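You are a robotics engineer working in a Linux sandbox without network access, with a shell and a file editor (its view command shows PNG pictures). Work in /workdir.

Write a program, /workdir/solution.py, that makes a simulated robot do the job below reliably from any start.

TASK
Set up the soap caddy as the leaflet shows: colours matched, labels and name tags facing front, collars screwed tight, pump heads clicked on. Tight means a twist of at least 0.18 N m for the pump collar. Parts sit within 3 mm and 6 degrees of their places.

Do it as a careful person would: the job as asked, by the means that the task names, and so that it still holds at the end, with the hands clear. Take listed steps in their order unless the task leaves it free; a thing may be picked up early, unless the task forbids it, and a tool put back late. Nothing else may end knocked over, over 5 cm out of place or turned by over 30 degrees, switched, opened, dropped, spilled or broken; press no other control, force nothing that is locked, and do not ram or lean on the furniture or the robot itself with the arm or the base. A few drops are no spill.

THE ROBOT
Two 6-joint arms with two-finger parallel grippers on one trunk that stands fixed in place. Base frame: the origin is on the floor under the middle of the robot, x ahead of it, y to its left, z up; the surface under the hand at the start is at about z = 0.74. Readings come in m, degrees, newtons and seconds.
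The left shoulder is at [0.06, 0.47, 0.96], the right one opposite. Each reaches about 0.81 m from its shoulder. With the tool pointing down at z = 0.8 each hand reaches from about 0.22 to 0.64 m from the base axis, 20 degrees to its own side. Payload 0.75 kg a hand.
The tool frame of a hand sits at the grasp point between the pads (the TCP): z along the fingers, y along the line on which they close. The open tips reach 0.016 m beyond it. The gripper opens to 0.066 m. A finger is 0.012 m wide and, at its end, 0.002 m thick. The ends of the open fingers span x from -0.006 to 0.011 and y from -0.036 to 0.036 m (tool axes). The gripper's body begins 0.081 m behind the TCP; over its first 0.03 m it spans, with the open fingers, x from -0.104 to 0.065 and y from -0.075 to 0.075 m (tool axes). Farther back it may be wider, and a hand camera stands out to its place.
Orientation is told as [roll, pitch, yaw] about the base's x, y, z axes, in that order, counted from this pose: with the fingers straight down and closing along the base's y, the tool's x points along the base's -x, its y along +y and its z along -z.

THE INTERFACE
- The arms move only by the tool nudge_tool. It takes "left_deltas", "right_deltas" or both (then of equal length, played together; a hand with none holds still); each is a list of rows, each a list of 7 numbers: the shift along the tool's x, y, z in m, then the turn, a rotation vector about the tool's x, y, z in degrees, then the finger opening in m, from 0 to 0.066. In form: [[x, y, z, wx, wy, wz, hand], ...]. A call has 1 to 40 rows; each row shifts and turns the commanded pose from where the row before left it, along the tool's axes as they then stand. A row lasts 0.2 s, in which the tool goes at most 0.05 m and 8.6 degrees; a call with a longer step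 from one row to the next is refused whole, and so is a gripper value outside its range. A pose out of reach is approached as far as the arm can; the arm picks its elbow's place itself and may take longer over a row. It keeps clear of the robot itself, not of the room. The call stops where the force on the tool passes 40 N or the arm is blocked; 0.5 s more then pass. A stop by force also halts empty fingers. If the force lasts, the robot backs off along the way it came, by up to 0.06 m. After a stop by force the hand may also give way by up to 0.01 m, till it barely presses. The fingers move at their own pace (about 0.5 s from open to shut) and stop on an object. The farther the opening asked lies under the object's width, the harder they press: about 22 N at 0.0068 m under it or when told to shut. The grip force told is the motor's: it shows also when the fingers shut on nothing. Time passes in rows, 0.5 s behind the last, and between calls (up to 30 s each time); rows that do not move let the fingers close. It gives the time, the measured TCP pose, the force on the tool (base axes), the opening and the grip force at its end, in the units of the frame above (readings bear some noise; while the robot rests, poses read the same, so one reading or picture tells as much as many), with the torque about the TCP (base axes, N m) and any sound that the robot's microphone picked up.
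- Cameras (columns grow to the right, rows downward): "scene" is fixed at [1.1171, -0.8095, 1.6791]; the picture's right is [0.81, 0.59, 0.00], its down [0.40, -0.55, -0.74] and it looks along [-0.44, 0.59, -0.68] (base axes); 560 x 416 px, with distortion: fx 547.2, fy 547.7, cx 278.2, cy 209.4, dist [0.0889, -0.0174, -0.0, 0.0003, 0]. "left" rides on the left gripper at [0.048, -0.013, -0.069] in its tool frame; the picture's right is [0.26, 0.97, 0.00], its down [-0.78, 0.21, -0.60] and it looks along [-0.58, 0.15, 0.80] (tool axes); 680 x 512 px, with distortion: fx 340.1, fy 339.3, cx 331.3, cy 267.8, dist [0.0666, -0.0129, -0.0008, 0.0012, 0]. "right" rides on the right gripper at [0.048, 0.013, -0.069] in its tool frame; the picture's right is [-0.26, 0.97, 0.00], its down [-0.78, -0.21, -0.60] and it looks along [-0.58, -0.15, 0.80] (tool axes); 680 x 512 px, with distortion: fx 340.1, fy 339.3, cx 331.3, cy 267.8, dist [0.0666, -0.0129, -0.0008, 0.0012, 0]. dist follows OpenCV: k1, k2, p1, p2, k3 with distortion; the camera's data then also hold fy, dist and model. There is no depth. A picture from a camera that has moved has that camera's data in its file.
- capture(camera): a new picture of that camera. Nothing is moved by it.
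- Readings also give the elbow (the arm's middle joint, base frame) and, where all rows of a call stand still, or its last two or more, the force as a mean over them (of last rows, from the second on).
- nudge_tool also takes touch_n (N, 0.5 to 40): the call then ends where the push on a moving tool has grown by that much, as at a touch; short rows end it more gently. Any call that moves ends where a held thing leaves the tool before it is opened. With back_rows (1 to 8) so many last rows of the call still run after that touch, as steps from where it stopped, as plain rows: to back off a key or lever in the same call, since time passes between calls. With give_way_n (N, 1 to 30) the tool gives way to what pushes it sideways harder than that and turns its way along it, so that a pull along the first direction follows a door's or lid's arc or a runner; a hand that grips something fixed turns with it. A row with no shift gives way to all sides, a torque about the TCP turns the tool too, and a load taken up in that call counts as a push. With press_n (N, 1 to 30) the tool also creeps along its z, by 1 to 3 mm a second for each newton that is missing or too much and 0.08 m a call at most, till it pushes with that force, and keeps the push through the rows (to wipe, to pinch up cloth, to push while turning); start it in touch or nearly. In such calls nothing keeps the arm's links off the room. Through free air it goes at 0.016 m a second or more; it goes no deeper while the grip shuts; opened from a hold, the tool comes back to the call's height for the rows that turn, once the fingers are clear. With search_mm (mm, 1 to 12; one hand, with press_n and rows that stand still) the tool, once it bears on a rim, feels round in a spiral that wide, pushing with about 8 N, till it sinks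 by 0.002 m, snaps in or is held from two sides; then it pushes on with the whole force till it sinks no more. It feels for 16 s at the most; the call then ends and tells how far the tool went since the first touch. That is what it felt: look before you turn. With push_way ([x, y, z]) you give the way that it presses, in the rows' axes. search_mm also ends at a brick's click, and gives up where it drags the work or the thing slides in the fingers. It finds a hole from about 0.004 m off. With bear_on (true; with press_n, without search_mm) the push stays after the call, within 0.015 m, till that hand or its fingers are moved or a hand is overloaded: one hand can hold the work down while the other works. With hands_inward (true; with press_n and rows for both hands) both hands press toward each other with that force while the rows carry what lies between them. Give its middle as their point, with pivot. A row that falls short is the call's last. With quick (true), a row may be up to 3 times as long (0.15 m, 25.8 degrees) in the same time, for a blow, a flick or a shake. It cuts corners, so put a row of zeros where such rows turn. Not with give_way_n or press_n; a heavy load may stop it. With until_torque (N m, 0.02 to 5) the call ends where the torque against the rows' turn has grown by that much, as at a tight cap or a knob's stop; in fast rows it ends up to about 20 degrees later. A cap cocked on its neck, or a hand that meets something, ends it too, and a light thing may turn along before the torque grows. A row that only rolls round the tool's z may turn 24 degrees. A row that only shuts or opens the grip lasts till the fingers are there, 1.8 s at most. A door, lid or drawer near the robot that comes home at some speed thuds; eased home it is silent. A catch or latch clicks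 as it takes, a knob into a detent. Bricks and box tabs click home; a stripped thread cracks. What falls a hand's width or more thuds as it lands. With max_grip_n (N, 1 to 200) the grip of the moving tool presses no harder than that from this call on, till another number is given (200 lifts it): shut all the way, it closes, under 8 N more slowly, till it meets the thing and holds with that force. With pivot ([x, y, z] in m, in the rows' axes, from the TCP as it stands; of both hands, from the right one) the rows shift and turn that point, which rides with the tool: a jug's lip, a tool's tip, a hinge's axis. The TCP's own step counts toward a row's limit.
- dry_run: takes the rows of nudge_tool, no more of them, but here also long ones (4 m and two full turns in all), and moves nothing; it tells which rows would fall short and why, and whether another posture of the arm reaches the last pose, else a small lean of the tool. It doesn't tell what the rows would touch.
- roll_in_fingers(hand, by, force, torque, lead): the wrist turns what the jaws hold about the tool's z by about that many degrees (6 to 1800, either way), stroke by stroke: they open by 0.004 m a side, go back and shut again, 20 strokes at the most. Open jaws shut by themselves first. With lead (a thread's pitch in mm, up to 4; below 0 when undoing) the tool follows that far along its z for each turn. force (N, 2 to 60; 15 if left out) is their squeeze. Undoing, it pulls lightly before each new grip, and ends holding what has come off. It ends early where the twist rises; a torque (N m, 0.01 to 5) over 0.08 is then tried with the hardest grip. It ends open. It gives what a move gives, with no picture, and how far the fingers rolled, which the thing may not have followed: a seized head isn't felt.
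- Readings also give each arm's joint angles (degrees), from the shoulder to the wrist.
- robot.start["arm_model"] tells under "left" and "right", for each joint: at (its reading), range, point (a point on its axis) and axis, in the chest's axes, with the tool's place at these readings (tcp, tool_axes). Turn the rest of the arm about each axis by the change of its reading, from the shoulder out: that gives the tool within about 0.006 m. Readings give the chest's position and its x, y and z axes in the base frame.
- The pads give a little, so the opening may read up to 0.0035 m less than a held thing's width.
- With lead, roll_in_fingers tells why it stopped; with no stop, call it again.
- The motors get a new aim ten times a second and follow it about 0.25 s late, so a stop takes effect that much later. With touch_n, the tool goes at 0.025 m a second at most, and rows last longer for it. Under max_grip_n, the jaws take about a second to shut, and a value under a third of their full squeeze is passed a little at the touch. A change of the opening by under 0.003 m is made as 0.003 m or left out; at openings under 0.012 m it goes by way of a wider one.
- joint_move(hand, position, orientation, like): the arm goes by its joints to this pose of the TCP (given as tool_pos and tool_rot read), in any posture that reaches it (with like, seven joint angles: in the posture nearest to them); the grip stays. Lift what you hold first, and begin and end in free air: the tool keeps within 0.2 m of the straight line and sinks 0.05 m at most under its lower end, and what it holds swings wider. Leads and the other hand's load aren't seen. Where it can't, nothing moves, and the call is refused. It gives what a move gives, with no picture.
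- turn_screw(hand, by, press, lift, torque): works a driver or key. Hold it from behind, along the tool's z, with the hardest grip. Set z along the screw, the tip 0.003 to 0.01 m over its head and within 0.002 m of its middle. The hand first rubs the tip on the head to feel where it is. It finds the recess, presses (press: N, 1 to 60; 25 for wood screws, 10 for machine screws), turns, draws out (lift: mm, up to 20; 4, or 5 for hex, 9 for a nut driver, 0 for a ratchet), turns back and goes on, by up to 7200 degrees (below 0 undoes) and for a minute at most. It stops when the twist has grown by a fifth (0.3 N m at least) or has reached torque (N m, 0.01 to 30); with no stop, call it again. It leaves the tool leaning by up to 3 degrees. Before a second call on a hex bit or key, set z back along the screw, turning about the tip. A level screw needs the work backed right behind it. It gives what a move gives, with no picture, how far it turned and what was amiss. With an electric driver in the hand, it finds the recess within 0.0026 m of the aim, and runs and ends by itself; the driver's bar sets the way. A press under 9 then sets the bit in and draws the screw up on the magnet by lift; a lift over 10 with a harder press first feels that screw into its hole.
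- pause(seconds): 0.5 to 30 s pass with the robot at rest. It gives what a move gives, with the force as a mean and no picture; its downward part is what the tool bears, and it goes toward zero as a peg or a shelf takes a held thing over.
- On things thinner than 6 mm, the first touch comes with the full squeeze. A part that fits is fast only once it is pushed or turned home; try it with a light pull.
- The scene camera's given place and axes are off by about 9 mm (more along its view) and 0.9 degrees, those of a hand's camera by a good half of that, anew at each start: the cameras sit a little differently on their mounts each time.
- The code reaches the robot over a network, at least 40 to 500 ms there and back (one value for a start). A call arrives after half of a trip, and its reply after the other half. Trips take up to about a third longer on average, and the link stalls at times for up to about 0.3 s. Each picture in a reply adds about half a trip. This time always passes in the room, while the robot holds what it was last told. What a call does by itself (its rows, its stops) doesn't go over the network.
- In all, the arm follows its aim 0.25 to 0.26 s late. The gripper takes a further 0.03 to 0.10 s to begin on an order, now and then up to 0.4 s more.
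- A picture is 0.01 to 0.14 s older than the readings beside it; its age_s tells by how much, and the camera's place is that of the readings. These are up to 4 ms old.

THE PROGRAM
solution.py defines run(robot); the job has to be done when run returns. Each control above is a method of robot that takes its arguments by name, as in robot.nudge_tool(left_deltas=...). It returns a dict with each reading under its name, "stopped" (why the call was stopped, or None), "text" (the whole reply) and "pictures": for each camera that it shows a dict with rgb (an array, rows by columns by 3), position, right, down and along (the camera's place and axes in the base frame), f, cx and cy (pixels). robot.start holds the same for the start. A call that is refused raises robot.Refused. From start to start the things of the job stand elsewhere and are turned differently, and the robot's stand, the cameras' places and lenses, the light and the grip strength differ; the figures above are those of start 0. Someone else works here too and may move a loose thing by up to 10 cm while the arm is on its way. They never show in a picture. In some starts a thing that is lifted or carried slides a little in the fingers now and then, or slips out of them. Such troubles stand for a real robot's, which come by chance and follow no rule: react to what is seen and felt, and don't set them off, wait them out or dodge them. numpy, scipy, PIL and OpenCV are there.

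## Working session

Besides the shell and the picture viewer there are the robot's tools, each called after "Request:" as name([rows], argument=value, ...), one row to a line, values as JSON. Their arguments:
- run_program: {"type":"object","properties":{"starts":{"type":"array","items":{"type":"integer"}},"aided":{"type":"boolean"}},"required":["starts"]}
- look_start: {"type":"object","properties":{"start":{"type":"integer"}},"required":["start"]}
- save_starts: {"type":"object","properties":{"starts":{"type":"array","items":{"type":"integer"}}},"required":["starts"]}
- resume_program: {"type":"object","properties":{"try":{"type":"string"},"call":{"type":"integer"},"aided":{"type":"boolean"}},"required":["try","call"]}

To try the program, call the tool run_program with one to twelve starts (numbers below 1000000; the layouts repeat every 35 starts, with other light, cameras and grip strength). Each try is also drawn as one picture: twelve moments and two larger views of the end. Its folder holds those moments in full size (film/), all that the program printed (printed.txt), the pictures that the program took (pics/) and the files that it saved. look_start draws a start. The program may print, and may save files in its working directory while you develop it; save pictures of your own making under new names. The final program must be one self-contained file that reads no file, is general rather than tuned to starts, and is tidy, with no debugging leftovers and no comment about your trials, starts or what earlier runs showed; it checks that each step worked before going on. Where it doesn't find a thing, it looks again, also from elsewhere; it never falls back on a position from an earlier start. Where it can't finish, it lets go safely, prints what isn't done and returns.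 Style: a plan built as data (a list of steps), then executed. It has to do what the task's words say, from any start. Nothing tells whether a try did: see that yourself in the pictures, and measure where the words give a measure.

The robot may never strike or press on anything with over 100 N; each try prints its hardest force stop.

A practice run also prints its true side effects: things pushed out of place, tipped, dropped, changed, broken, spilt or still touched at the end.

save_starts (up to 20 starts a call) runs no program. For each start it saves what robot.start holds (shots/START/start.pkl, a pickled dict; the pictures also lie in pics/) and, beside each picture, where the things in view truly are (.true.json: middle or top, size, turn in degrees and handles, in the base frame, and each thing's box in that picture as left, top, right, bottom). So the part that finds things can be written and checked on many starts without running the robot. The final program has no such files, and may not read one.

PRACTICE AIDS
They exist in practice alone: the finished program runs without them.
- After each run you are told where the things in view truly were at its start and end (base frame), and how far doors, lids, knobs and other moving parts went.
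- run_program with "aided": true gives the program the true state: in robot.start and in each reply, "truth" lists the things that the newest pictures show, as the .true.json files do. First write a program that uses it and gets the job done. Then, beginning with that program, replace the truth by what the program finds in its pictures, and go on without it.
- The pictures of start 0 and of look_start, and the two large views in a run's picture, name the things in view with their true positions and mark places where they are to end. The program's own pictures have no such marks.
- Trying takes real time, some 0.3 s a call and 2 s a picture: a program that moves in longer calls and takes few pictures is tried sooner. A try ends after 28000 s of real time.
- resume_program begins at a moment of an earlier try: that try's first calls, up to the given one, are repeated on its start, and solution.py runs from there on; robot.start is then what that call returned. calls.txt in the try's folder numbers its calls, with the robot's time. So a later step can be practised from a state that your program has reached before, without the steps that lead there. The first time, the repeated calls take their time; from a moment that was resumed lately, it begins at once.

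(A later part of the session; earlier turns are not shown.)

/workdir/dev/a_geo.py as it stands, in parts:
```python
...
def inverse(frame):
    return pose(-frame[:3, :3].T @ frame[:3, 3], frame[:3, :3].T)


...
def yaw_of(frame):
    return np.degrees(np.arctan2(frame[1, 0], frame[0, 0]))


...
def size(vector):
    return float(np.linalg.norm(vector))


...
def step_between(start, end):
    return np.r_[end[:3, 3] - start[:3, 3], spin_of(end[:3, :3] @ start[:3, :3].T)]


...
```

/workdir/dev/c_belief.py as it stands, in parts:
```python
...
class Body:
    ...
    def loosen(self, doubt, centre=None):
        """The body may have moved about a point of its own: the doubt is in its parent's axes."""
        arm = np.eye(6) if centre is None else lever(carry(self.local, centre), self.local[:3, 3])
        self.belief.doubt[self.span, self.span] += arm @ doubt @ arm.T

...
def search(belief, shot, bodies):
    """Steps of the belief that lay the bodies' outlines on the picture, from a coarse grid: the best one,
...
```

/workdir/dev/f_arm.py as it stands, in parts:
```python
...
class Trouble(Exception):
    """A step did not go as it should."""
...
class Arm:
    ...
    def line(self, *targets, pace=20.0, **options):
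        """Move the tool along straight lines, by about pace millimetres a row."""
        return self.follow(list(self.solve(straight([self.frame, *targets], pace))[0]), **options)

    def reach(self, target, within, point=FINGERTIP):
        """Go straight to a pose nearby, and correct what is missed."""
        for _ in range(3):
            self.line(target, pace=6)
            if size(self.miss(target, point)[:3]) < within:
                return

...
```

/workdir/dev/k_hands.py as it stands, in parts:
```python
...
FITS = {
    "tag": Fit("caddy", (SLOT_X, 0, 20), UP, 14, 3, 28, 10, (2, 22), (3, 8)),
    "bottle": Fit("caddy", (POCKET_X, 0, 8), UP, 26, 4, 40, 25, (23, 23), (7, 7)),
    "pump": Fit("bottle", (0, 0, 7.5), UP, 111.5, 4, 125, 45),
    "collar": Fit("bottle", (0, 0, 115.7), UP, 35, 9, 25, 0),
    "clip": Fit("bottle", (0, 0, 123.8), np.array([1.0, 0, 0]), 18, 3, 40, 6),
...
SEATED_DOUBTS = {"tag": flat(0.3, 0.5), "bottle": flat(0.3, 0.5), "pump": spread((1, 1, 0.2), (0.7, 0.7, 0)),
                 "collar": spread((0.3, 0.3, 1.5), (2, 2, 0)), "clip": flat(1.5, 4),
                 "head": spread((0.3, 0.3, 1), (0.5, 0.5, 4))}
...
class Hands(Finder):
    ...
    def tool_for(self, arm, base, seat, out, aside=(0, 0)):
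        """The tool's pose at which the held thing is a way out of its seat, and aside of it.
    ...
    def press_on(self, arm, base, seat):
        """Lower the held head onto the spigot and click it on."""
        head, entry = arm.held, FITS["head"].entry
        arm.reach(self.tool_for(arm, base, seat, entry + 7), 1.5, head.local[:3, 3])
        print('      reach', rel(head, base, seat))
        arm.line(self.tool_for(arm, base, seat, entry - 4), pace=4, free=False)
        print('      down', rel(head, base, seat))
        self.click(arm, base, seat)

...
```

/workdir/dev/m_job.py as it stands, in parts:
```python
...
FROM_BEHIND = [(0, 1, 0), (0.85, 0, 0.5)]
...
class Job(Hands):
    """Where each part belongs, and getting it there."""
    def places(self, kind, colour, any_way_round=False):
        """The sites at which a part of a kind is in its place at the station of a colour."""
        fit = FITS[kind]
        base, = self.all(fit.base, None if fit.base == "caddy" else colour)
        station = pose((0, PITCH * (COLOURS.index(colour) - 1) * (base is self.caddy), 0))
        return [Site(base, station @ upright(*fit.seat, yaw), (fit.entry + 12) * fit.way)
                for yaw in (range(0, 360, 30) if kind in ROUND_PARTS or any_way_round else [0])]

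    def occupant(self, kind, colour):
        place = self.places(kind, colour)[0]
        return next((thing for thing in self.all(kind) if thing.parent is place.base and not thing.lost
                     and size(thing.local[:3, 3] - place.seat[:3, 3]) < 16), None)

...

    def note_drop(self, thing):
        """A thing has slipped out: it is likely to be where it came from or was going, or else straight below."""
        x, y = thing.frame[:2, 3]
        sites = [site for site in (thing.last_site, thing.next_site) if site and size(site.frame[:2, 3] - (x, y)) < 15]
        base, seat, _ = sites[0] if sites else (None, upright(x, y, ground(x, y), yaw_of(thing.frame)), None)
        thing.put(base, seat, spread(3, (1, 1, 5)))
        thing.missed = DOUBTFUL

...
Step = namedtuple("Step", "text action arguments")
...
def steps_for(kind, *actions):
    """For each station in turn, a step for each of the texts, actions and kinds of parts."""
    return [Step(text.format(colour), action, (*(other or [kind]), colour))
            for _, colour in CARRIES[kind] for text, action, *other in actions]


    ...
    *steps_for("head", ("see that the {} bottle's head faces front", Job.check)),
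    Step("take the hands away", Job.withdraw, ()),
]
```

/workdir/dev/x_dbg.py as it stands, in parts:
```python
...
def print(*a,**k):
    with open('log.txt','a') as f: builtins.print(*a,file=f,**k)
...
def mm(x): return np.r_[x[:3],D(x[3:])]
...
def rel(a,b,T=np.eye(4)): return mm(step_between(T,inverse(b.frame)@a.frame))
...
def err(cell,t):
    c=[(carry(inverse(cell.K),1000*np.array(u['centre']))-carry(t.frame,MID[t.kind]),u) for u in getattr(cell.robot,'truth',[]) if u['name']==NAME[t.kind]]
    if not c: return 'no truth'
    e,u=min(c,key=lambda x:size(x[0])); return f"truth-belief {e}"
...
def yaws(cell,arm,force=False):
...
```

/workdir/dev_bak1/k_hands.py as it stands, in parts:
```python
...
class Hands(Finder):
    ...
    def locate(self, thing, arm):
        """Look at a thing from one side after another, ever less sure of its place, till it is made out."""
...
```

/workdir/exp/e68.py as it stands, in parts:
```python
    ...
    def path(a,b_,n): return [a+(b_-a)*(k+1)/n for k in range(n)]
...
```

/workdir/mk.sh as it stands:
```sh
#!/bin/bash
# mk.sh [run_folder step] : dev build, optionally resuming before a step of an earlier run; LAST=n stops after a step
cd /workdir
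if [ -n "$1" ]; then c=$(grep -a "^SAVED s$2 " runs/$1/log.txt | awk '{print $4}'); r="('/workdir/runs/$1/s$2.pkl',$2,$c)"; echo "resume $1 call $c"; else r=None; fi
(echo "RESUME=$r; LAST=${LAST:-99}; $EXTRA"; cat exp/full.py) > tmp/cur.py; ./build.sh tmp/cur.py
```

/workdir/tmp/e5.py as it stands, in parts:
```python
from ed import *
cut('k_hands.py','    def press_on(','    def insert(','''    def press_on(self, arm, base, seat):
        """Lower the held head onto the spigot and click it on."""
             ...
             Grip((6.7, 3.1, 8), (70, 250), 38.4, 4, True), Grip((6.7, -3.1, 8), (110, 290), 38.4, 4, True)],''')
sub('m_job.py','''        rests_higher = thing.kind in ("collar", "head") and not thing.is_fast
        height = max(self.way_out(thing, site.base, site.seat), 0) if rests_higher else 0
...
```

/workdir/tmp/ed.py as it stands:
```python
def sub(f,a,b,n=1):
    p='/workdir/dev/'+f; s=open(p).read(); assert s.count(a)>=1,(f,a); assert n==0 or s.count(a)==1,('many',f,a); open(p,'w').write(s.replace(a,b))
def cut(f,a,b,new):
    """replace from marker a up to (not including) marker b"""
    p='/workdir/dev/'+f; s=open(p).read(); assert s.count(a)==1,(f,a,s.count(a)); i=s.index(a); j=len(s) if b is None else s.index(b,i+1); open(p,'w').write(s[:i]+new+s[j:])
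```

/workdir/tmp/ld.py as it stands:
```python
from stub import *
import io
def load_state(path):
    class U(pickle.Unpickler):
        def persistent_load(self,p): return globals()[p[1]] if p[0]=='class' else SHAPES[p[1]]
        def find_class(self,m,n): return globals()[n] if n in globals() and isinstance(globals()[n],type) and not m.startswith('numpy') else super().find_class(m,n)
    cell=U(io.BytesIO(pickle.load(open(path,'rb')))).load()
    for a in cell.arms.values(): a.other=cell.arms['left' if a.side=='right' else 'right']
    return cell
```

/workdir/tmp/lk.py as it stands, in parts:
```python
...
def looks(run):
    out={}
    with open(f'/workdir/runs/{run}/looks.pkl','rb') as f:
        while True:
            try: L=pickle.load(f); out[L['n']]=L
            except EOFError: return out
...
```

```bash
cd /workdir && grep -aH "slipped\|left the tool" runs/0[3-6]*_start*/log.txt | cut -c1-210 | head -40; echo; grep -aH "^TROUBLE\|^FAILED" runs/05[7-9]_start*/log.txt runs/06[0-2]_start*/log.txt | cut -c6-170
```

```text
runs/050_start66/log.txt:      ! 158.3 ['stopped in row 4 (right hand): the held thing left the tool; the commanded pose is now the measured one']
runs/050_start66/log.txt:TROUBLE clear the way to the purple tag : the teal bottle slipped out of the fingers 49
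runs/050_start66/log.txt:      ! 1050.0 ['stopped in row 23 (left hand): the held thing left the tool; the commanded pose is now the measured one']
runs/050_start66/log.txt:TROUBLE put a pump into the teal bottle : the pump slipped out of the fingers 460
runs/054_start127/log.txt:      ! 690.2 ['stopped in row 22 (left hand): the held thing left the tool; the commanded pose is now the measured one']
runs/054_start127/log.txt:TROUBLE stand the purple bottle in its pocket : the purple bottle slipped out of the fingers 294
runs/057_start149/log.txt:      ! 1172.2 ['stopped in row 34 (left hand): the held thing left the tool; the commanded pose is now the measured one']
runs/057_start149/log.txt:TROUBLE screw the purple bottle's collar tight : the left arm was held up: stopped in row 34 (left hand): the held thing left the tool; the commanded pose is now the measured one 582
runs/057_start149/log.txt:      ! 1194.0 ['stopped in row 17 (left hand): the held thing left the tool; the commanded pose is now the measured one']
runs/057_start149/log.txt:TROUBLE screw the purple bottle's collar tight : the left arm was held up: stopped in row 17 (left hand): the held thing left the tool; the commanded pose is now the measured one 592
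runs/057_start149/log.txt:      ! 1215.5 ['stopped in row 20 (left hand): the held thing left the tool; the commanded pose is now the measured one']
runs/057_start149/log.txt:TROUBLE screw the purple bottle's collar tight : the left arm was held up: stopped in row 20 (left hand): the held thing left the tool; the commanded pose is now the measured one 603
runs/057_start149/log.txt:      ! 1232.7 ['stopped in row 17 (left hand): the held thing left the tool; the commanded pose is now the measured one']
runs/057_start149/log.txt:TROUBLE screw the purple bottle's collar tight : the left arm was held up: stopped in row 17 (left hand): the held thing left the tool; the commanded pose is now the measured one 612
runs/057_start149/log.txt:      ! 1250.3 ['stopped in row 20 (left hand): the held thing left the tool; the commanded pose is now the measured one']
runs/057_start149/log.txt:TROUBLE screw the purple bottle's collar tight : the left arm was held up: stopped in row 20 (left hand): the held thing left the tool; the commanded pose is now the measured one 622
runs/057_start149/log.txt:FAILED Could not screw the purple bottle's collar tight: the left arm was held up: stopped in row 20 (left hand): the held thing left the tool; the commanded pose is now the measured o
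runs/057_start159/log.txt:      ! 346.4 ['stopped in row 5 (left hand): the held thing left the tool; the commanded pose is now the measured one']
runs/057_start159/log.txt:TROUBLE put the purple name tag into its slot : the purple tag slipped out of the fingers 134
runs/062_start197/log.txt:      ! 1437.8 ['stopped in row 25 (left hand): the held thing left the tool; the commanded pose is now the measured one']
runs/062_start197/log.txt:TROUBLE screw the orange bottle's collar tight : the left arm was held up: stopped in row 25 (left hand): the held thing left the tool; the commanded pose is now the measured one 659

057_start141/log.txt:TROUBLE see that the teal lock clip sits right : the teal clip does not sit as it should 840
057_start149/log.txt:TROUBLE screw the purple bottle's collar tight : the left arm was held up: stopped in row 34 (left hand): the held thing left the tool; the comm
057_start149/log.txt:TROUBLE screw the purple bottle's collar tight : the left arm was held up: stopped in row 17 (left hand): the held thing left the tool; the comm
057_start149/log.txt:TROUBLE screw the purple bottle's collar tight : the left arm was held up: stopped in row 20 (left hand): the held thing left the tool; the comm
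057_start149/log.txt:TROUBLE screw the purple bottle's collar tight : the left arm was held up: stopped in row 17 (left hand): the held thing left the tool; the comm
057_start149/log.txt:TROUBLE screw the purple bottle's collar tight : the left arm was held up: stopped in row 20 (left hand): the held thing left the tool; the comm
057_start149/log.txt:FAILED Could not screw the purple bottle's collar tight: the left arm was held up: stopped in row 20 (left hand): the held thing left the tool; 
057_start149/log.txt:FAILED Not done: screw the purple bottle's collar tight; slide the purple lock clip on; slide the orange lock clip on; slide the teal lock clip 
057_start155/log.txt:TROUBLE slide the orange lock clip on : the orange clip is not where it was 692
057_start159/log.txt:TROUBLE put the purple name tag into its slot : the purple tag slipped out of the fingers 134
057_start159/log.txt:TROUBLE click a head onto the teal bottle : the head is not where it was 1016
057_start164/log.txt:TROUBLE see that the orange bottle's head faces front : the head does not sit as it should 877
057_start168/log.txt:TROUBLE see that the orange bottle's head faces front : the head does not sit as it should 1060
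057_start170/log.txt:TROUBLE slide the orange lock clip on : the orange clip is not where it was 880
057_start170/log.txt:FAILED Could not slide the orange lock clip on: not found: orange clip.
057_start170/log.txt:FAILED Not done: slide the orange lock clip on; slide the teal lock clip on; see that the teal lock clip sits right; click a head onto the teal 
057_start173/log.txt:TROUBLE put a pump into the orange bottle : the pump is not where it was 431
057_start173/log.txt:TROUBLE see that the orange lock clip sits right : the orange clip does not sit as it should 1093
062_start179/log.txt:TROUBLE see that the teal bottle's head faces front : the head does not sit as it should 984
062_start179/log.txt:TROUBLE see that the orange bottle's head faces front : the head does not sit as it should 1024
062_start180/log.txt:TROUBLE see that the purple bottle's head faces front : the head does not sit as it should 853
062_start182/log.txt:TROUBLE see that the purple bottle's head faces front : the head does not sit as it should 875
062_start183/log.txt:TROUBLE put a pump into the orange bottle : the fingers did not get a proper hold of the pump 448
062_start183/log.txt:TROUBLE see that the orange lock clip sits right : the orange clip does not sit as it should 1167
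062_start183/log.txt:TROUBLE see that the purple lock clip sits right : the purple clip does not sit as it should 1232
062_start185/log.txt:TROUBLE stand the purple bottle in its pocket : the purple bottle is not where it was 159
062_start185/log.txt:TROUBLE slide the teal lock clip on : the teal clip is not where it was 699
062_start188/log.txt:TROUBLE put the purple name tag into its slot : the purple tag is not where it was 49
062_start188/log.txt:TROUBLE see that the purple bottle's head faces front : the head does not sit as it should 1015
062_start192/log.txt:TROUBLE slide the purple lock clip on : the purple clip is not where it was 640
062_start197/log.txt:TROUBLE screw the orange bottle's collar tight : the left arm was held up: stopped in row 25 (left hand): the held thing left the tool; the comm
062_start197/log.txt:TROUBLE put a collar on the purple bottle : the collar is not where it was 677
062_start197/log.txt:TROUBLE slide the purple lock clip on : the purple clip is not where it was 817
062_start206/log.txt:TROUBLE screw the orange bottle's collar tight : the collar is not where it was 681
062_start206/log.txt:TROUBLE click a head onto the purple bottle : the head is not where it was 1181
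062_start206/log.txt:TROUBLE see that the purple bottle's head faces front : the head does not sit as it should 1314
062_start209/log.txt:TROUBLE put a pump into the orange bottle : the pump is not where it was 433
062_start209/log.txt:TROUBLE put a pump into the purple bottle : the pump is not where it was 472
062_start209/log.txt:TROUBLE slide the purple lock clip on : the purple clip is not where it was 1044
062_start209/log.txt:FAILED Could not slide the purple lock clip on: not found: purple clip.
062_start209/log.txt:FAILED Not done: slide the purple lock clip on; slide the orange lock clip on; slide the teal lock clip on; see that the teal lock clip sits rig
```

```bash
cd /workdir && for r in 050_start66 054_start127 057_start159; do echo "== $r"; grep -aE "^TROUBLE|^FAILED|^DONE" runs/$r/log.txt | cut -c1-150; grep -a -B6 -A8 "slipped" runs/$r/log.txt | grep -av "hit" | cut -c1-170; done; grep -al "^STEP 2[0-9]" runs/*/log.txt | wc -l; ls runs/057_start159 | grep -v "^o[0-9]\|pkl"
```

```text
== 050_start66
TROUBLE clear the way to the purple tag : the teal bottle slipped out of the fingers 49
TROUBLE clear the way to the purple tag : the teal bottle is not where it was 60
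TROUBLE put a pump into the teal bottle : the pump does not go into its place 449
TROUBLE put a pump into the teal bottle : the pump slipped out of the fingers 460
STEP 3 clear the way to the purple tag call 40 t 139.3 cpu 92
== teal bottle right lean 0 az 348 down w23.4 cost 0.01 [-170. -370.    0.] passes 0
   look 25 sighted tool [-0.12 -0.06  0.54  0.03 -0.09 -0.17] r pump:0.12 caddy:0.85 0.5s
   look 26 sighted tool [-0.1   0.08 -0.27  0.04 -0.06 -0.02] r caddy:0.83 0.3s
   look 27 grasp tool [-0.18  0.3  -0.01  0.01 -0.03  0.04] r caddy:0.83 0.2s
      ! 158.3 ['stopped in row 4 (right hand): the held thing left the tool; the commanded pose is now the measured one']
TROUBLE clear the way to the purple tag : the teal bottle slipped out of the fingers 49
   review teal bottle
   look 28 locate tool [ 0.28 -0.71 -0.26 -0.12 -0.02  0.01] r pump:0.11 caddy:0.84 teal bottle:0.33 0.5s
   look 29 locate tool [-0.05  0.09 -0.33 -0.25  0.06  0.08] r teal bottle:0.37 0.2s
   look 30 locate tool [0.12 0.04 0.61 0.02 0.07 0.16] l caddy:0.87 0.2s
== teal bottle right lean 1 az 30 down w23.4 cost 0.01 [-170. -370.    0.] passes 0
   look 31 sighted tool [ 0.01  0.41  0.18  0.2   0.08 -0.08] r caddy:0.85 teal bottle:0.30 0.5s
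TROUBLE clear the way to the purple tag : the teal bottle is not where it was 60
   review teal bottle
--
   look 164 held [0.29, 0.52, 0.49] [ 17.49   4.88 -33.16  -2.09  14.09   2.9 ]
   look 165 line_up tool [-0.07 -0.12  0.23 -0.07  0.04  0.01] l pump:0.75 0.1s
      own [  4.77  -0.74 120.64  -0.37  -0.35   0.27] [ 17.49   5.14 -33.21  -2.14  14.05   3.05] truth-belief [-1.95  1.26 -0.64]
   look 166 line_up tool [ 0.25  0.1   0.14  0.05 -0.02 -0.09] r caddy:0.80 pump:0.44 0.3s
      obs [  4.72  -0.7  120.67  -0.4   -0.34   0.09] [ 17.49   5.14 -33.21  -2.14  14.05   3.05] truth-belief [-1.96  1.27 -0.65]
      ! 1050.0 ['stopped in row 23 (left hand): the held thing left the tool; the commanded pose is now the measured one']
TROUBLE put a pump into the teal bottle : the pump slipped out of the fingers 460
   review pump
   look 167 locate tool [ 0.54  0.23 -0.06  0.05 -0.11 -0.13] r pump:0.32 pump:0.12 caddy:0.88 pump:0.32 0.8s
   look 168 locate tool [-0.13 -0.24  0.04 -0.06  0.08 -0.08] r caddy:0.78 pump:0.40 0.2s
   look 169 locate tool [ 0.28 -0.06 -0.57  0.04 -0.15 -0.05] l caddy:0.85 pump:0.45 0.2s
   look 170 survey tool [-0.18 -0.08  0.09  0.02  0.11 -0.03] r tray:0.88 leaflet:0.84 caddy:0.82 0.2s
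   look 171 survey tool [ 0.49  0.06 -0.57  0.02 -0.06 -0.12] r tray:0.93 tray:0.98 leaflet:1.00 caddy:0.83 teal bottle:0.50 orange tag:0.43 0.3s
   look 172 survey tool [ 0.39  0.06  0.47  0.05 -0.11 -0.08] r tray:0.97 tray:0.96 leaflet:0.92 caddy:0.77 teal bottle:0.48 0.2s
== 054_start127
TROUBLE stand the purple bottle in its pocket : the purple bottle slipped out of the fingers 294
FAILED Could not stand the purple bottle in its pocket: not found: purple bottle.
FAILED Not done: stand the purple bottle in its pocket; stand the orange bottle in its pocket; stand the teal bottle in its pocket; put a pump into th
DONE call 379 t 876.9 cpu 240
== purple bottle left lean 42 az 120 up w23.4 cost 1.14 [-53.8   38.17   7.87] passes 0
   look 108 sighted tool [-0.13 -0.13 -0.01  0.03 -0.08 -0.08] l caddy:0.83 0.2s
   look 109 sighted tool [ 0.03  0.14 -0.02  0.04  0.02  0.03] l caddy:0.83 0.2s
   look 110 grasp tool [ 0.05 -0.05  0.44 -0.01 -0.04  0.01] l caddy:0.83 0.2s
   look 111 held [np.float64(0.81), np.float64(0.77), np.float64(0.74), np.float64(0.8)] [-0.78  1.27  0.34 -0.19 -0.36 -0.58]
      ! 690.2 ['stopped in row 22 (left hand): the held thing left the tool; the commanded pose is now the measured one']
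TROUBLE stand the purple bottle in its pocket : the purple bottle slipped out of the fingers 294
   review purple bottle
   look 112 locate tool [ 0.03 -0.16 -0.59 -0.07 -0.08 -0.05] l caddy:0.94 teal tag:0.19 purple bottle:0.01 0.4s
   look 113 locate tool [-0.31 -0.34 -0.3  -0.09  0.17  0.09] l leaflet:0.17 caddy:0.72 teal bottle:0.30 orange bottle:0.08 teal tag:0.43 purple bottle:0.15 0.6s
   look 114 locate tool [ 0.26 -0.21  0.    0.03 -0.01 -0.2 ] r caddy:0.81 teal tag:0.11 purple bottle:0.16 0.7s
   look 115 survey tool [ 0.07  0.02 -0.42  0.12 -0.14 -0.04] l tray:0.87 tray:1.00 leaflet:0.61 caddy:0.71 teal bottle:0.01 teal tag:0.16 0.6s
   look 116 survey tool [-0.17 -0.27 -0.36 -0.03  0.02 -0.07] l tray:0.99 tray:1.00 leaflet:1.00 caddy:0.90 teal bottle:0.01 teal tag:0.26 0.5s
   look 117 survey tool [ 0.26 -0.14 -0.18 -0.07  0.    0.12] l tray:0.87 leaflet:1.00 caddy:0.73 teal bottle:0.06 teal tag:0.11 0.3s
== 057_start159
TROUBLE put the purple name tag into its slot : the purple tag slipped out of the fingers 134
TROUBLE click a head onto the teal bottle : the head is not where it was 1016
DONE call 1161 t 2099.2 cpu 346
   look 47 sighted tool [ 0.18 -0.1   0.34 -0.07  0.04  0.05] l caddy:0.83 purple tag:1.00 0.1s
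   look 48 grasp tool [ 0.24  0.1   0.09  0.   -0.01  0.04] l caddy:0.83 purple tag:1.00 0.1s
      passed t=326.5 F=[0.3 0.8 1.9] M=[ 0.01  0.02 -0.06] w=3.0/32.9 t=326.5 F=[-3.1  1.1  0.1] M=[0.11 0.05 0.07] w=3.0/33.0
   look 49 held [np.float64(0.99), np.float64(0.93), np.float64(0.86), np.float64(0.97)] [-0.08  0.12  0.18  0.12  0.1  -0.07]
   look 51 held2 [np.float64(0.93), np.float64(0.88), np.float64(0.85), np.float64(0.91)] [ 0.33 -0.12 -1.17  0.21 -0.1   0.13]
      ! 346.4 ['stopped in row 5 (left hand): the held thing left the tool; the commanded pose is now the measured one']
TROUBLE put the purple name tag into its slot : the purple tag slipped out of the fingers 134
   review purple tag
   look 52 locate tool [-0.01 -0.05 -0.35  0.01 -0.04  0.03] l caddy:0.85 0.1s
SAVED s6 call 139
STEP 6 put the orange name tag into its slot call 139 t 351.3 cpu 182
== orange tag right lean 12 az 270 up w4.2 cost 5.29 [  8.7  -30.75  19.96] passes 3
   look 53 sighted tool [ 0.77  0.1  -0.91 -0.08 -0.14  0.02] r teal bottle:0.25 0.2s
   look 54 sighted tool [ 0.72 -0.   -0.08 -0.07 -0.23  0.01] r teal bottle:0.36 0.2s
   look 55 grasp tool [ 0.16 -0.24 -0.1  -0.06 -0.09 -0.  ] r teal bottle:0.32 0.2s
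58
calls.txt
film
film.png
log.txt
pics
printed.txt
solution.py
```

```bash
cd /workdir/tmp && cat > cc.py <<'E'
from lk import *
import re
for run in sorted(os.path.basename(p) for p in glob.glob('/workdir/runs/062_*')):
    log=open(f'/workdir/runs/{run}/log.txt',errors='ignore').read()
    m=re.search(r'^STEP 30 .*call (\d+)',log,re.M)
    if not m: continue
    LK=looks(run); out={}
    for n,L in LK.items():
        if L['call']>int(m[1]):
            for k,c,F,mt,h in L['things']:
                if k=='clip' and mt is not None: out.setdefault(c,[]).append(round(mt,2))
    print(run,out,re.findall(r'TRUE.*',log)[-1])
E
python3 cc.py | cut -c1-330
```

```text
062_start175 {'teal': [0.82, 0.6], 'orange': [0.6, 0.66], 'purple': [0.85, 0.86]} TRUE c(1,0,0d) c(-1,0,-2d) c(1,0,0d) h(-0,-0,-1d) h(-0,1,-1d) h(-0,0,0d)
062_start177 {'teal': [0.23, 0.94], 'purple': [0.65], 'orange': [0.77]} TRUE c(0,-0,0d) c(0,-0,2d) c(0,1,1d) h(0,0,-15d) h(-0,0,-1d) h(-0,0,0d)
062_start179 {'teal': [0.12, 0.93, 0.69, 0.78, 0.87, 0.64, 0.54, 0.6, 0.51, 0.93, 0.56], 'orange': [0.95, 0.62, 0.88, 1.0, 0.8, 0.76, 0.64, 0.45, 0.34, 0.81], 'purple': [0.86, 0.87, 0.91, 0.75, 0.74, 0.74, 0.71, 0.92]} TRUE c(1,-0,3d) c(0,0,-3d) c(1,-0,1d) h(-0,0,-1d) h(1,-0,0d) h(-0,0,0d)
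062_start180 {'orange': [0.49, 0.51, 0.94, 0.33, 0.67, 0.39, 0.78], 'purple': [0.75, 0.99, 0.83, 0.78, 0.75, 0.73], 'teal': [0.92]} TRUE c(1,1,1d) c(0,1,2d) c(0,0,-4d) h(1,1,-1d) h(1,-0,0d) h(1,1,-2d)
062_start182 {'orange': [0.99, 0.82, 0.99, 0.49, 0.79, 0.76, 0.69, 0.9], 'purple': [0.88, 0.83, 0.76, 0.7, 0.5], 'teal': [0.53, 1.0, 0.71]} TRUE c(2,1,0d) c(1,-0,2d) c(1,-1,-2d) h(1,-0,-3d) h(-0,0,-1d)
062_start183 {'orange': [0.06, 0.0], 'purple': [0.88], 'teal': [0.87]} TRUE c(-1,1,2d) c(0,-0,2d) h(-0,0,1d) h(-0,-0,0d)
062_start185 {'orange': [0.85, 0.8], 'teal': [0.78, 0.65], 'purple': [0.96]} TRUE c(-1,0,-1d) c(0,-1,-3d) c(1,-1,0d) h(-0,0,0d) h(-0,0,0d) h(1,0,-1d)
062_start188 {'teal': [0.79, 0.72, 0.79], 'orange': [0.86, 0.9, 0.83, 0.4, 0.75, 0.77, 0.75, 0.84], 'purple': [0.88, 0.68, 0.7, 0.58, 0.56]} TRUE c(0,0,-1d) c(0,-0,3d) c(1,1,1d) h(1,0,0d) h(1,-1,1d) h(1,0,0d)
062_start192 {'teal': [0.26, 0.47], 'orange': [0.63, 0.57, 0.79], 'purple': [0.85, 0.91]} TRUE c(0,1,0d) c(0,0,-3d) c(1,1,-1d) h(1,-0,0d) h(1,1,0d) h(-0,1,0d)
062_start197 {'teal': [0.52, 0.96], 'orange': [0.39, 0.61], 'purple': [0.58, 0.75]} TRUE c(1,-0,0d) c(1,0,-2d) c(0,-1,-5d) h(1,-0,0d) h(-0,-0,0d) h(1,0,-1d)
062_start206 {'orange': [0.96, 0.96, 0.94, 0.97, 0.94, 0.94, 0.93], 'purple': [0.0, 0.0, 0.09, 0.14, 0.12], 'teal': [0.69, 0.76]} TRUE c(0,0,2d) c(1,-1,2d) h(1,1,-1d) h(-0,-1,0d)
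```

```bash
cd /workdir/tmp && cat > p3.py <<'E'
from ed import *
sub('k_hands.py','''        """Lower the held head onto the spigot and click it on."""
        head, entry = arm.held, FITS["head"].entry
        arm.reach(self.tool_for(arm, base, seat, entry + 7), 1.5, head.local[:3, 3])
        print('      reach', rel(head, base, seat))
        arm.line(self.tool_for(arm, base, seat, entry - 4), pace=4, free=False)
''','''        """Lower the held head onto the spigot and click it on. It had better come down a little behind than
        in front: a stem that is jerked forward flings its clip off."""
        head, entry, behind = arm.held, FITS["head"].entry, (-0.7, 0)
        arm.reach(self.tool_for(arm, base, seat, entry + 7, behind), 1.5, head.local[:3, 3])
        print('      reach', rel(head, base, seat))
        arm.line(self.tool_for(arm, base, seat, entry - 4, behind), pace=4, free=False)
''')
sub('m_job.py','''    def note_drop(self, thing):''','''    def confirm(self, kind, colour):
        """Look afresh at a part that the fingers can no longer get at."""
        thing, place = self.occupant(kind, colour), self.places(kind, colour)[0]
        if thing:
            thing.loosen(SEATED_DOUBTS[kind])
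            self.locate(thing, FROM_BEHIND)
            print('   confirm', thing, mm(step_between(place.frame, thing.frame)), err(self, thing), yaws(self, None))
        if not thing or size((thing.frame - place.frame)[:3, 3]) > 3 or abs(yaw_of(inverse(place.frame) @ thing.frame)) > 6:
            raise Trouble(f"the {kind} is out of its place")

    def note_drop(self, thing):''')
sub('m_job.py','''    Step("take the hands away"''','''    *steps_for("clip", ("see that the {} lock clip is still on", Job.confirm)),
    Step("take the hands away"''')
E
python3 p3.py; cd ..; ./mk.sh; cat tmp/sm.sh
```

```text
#!/bin/bash
# sm.sh RUN : summary
grep -aE "^(STEP|==|TROUBLE|FAILED|DONE)|seated|tightened|review|   drag|      ! " /workdir/runs/$1/log.txt | sed -E 's/ in its place at the//; s/ station//; s/\[ +/[/g; s/  +/ /g' | cut -c1-${2:-170}
```

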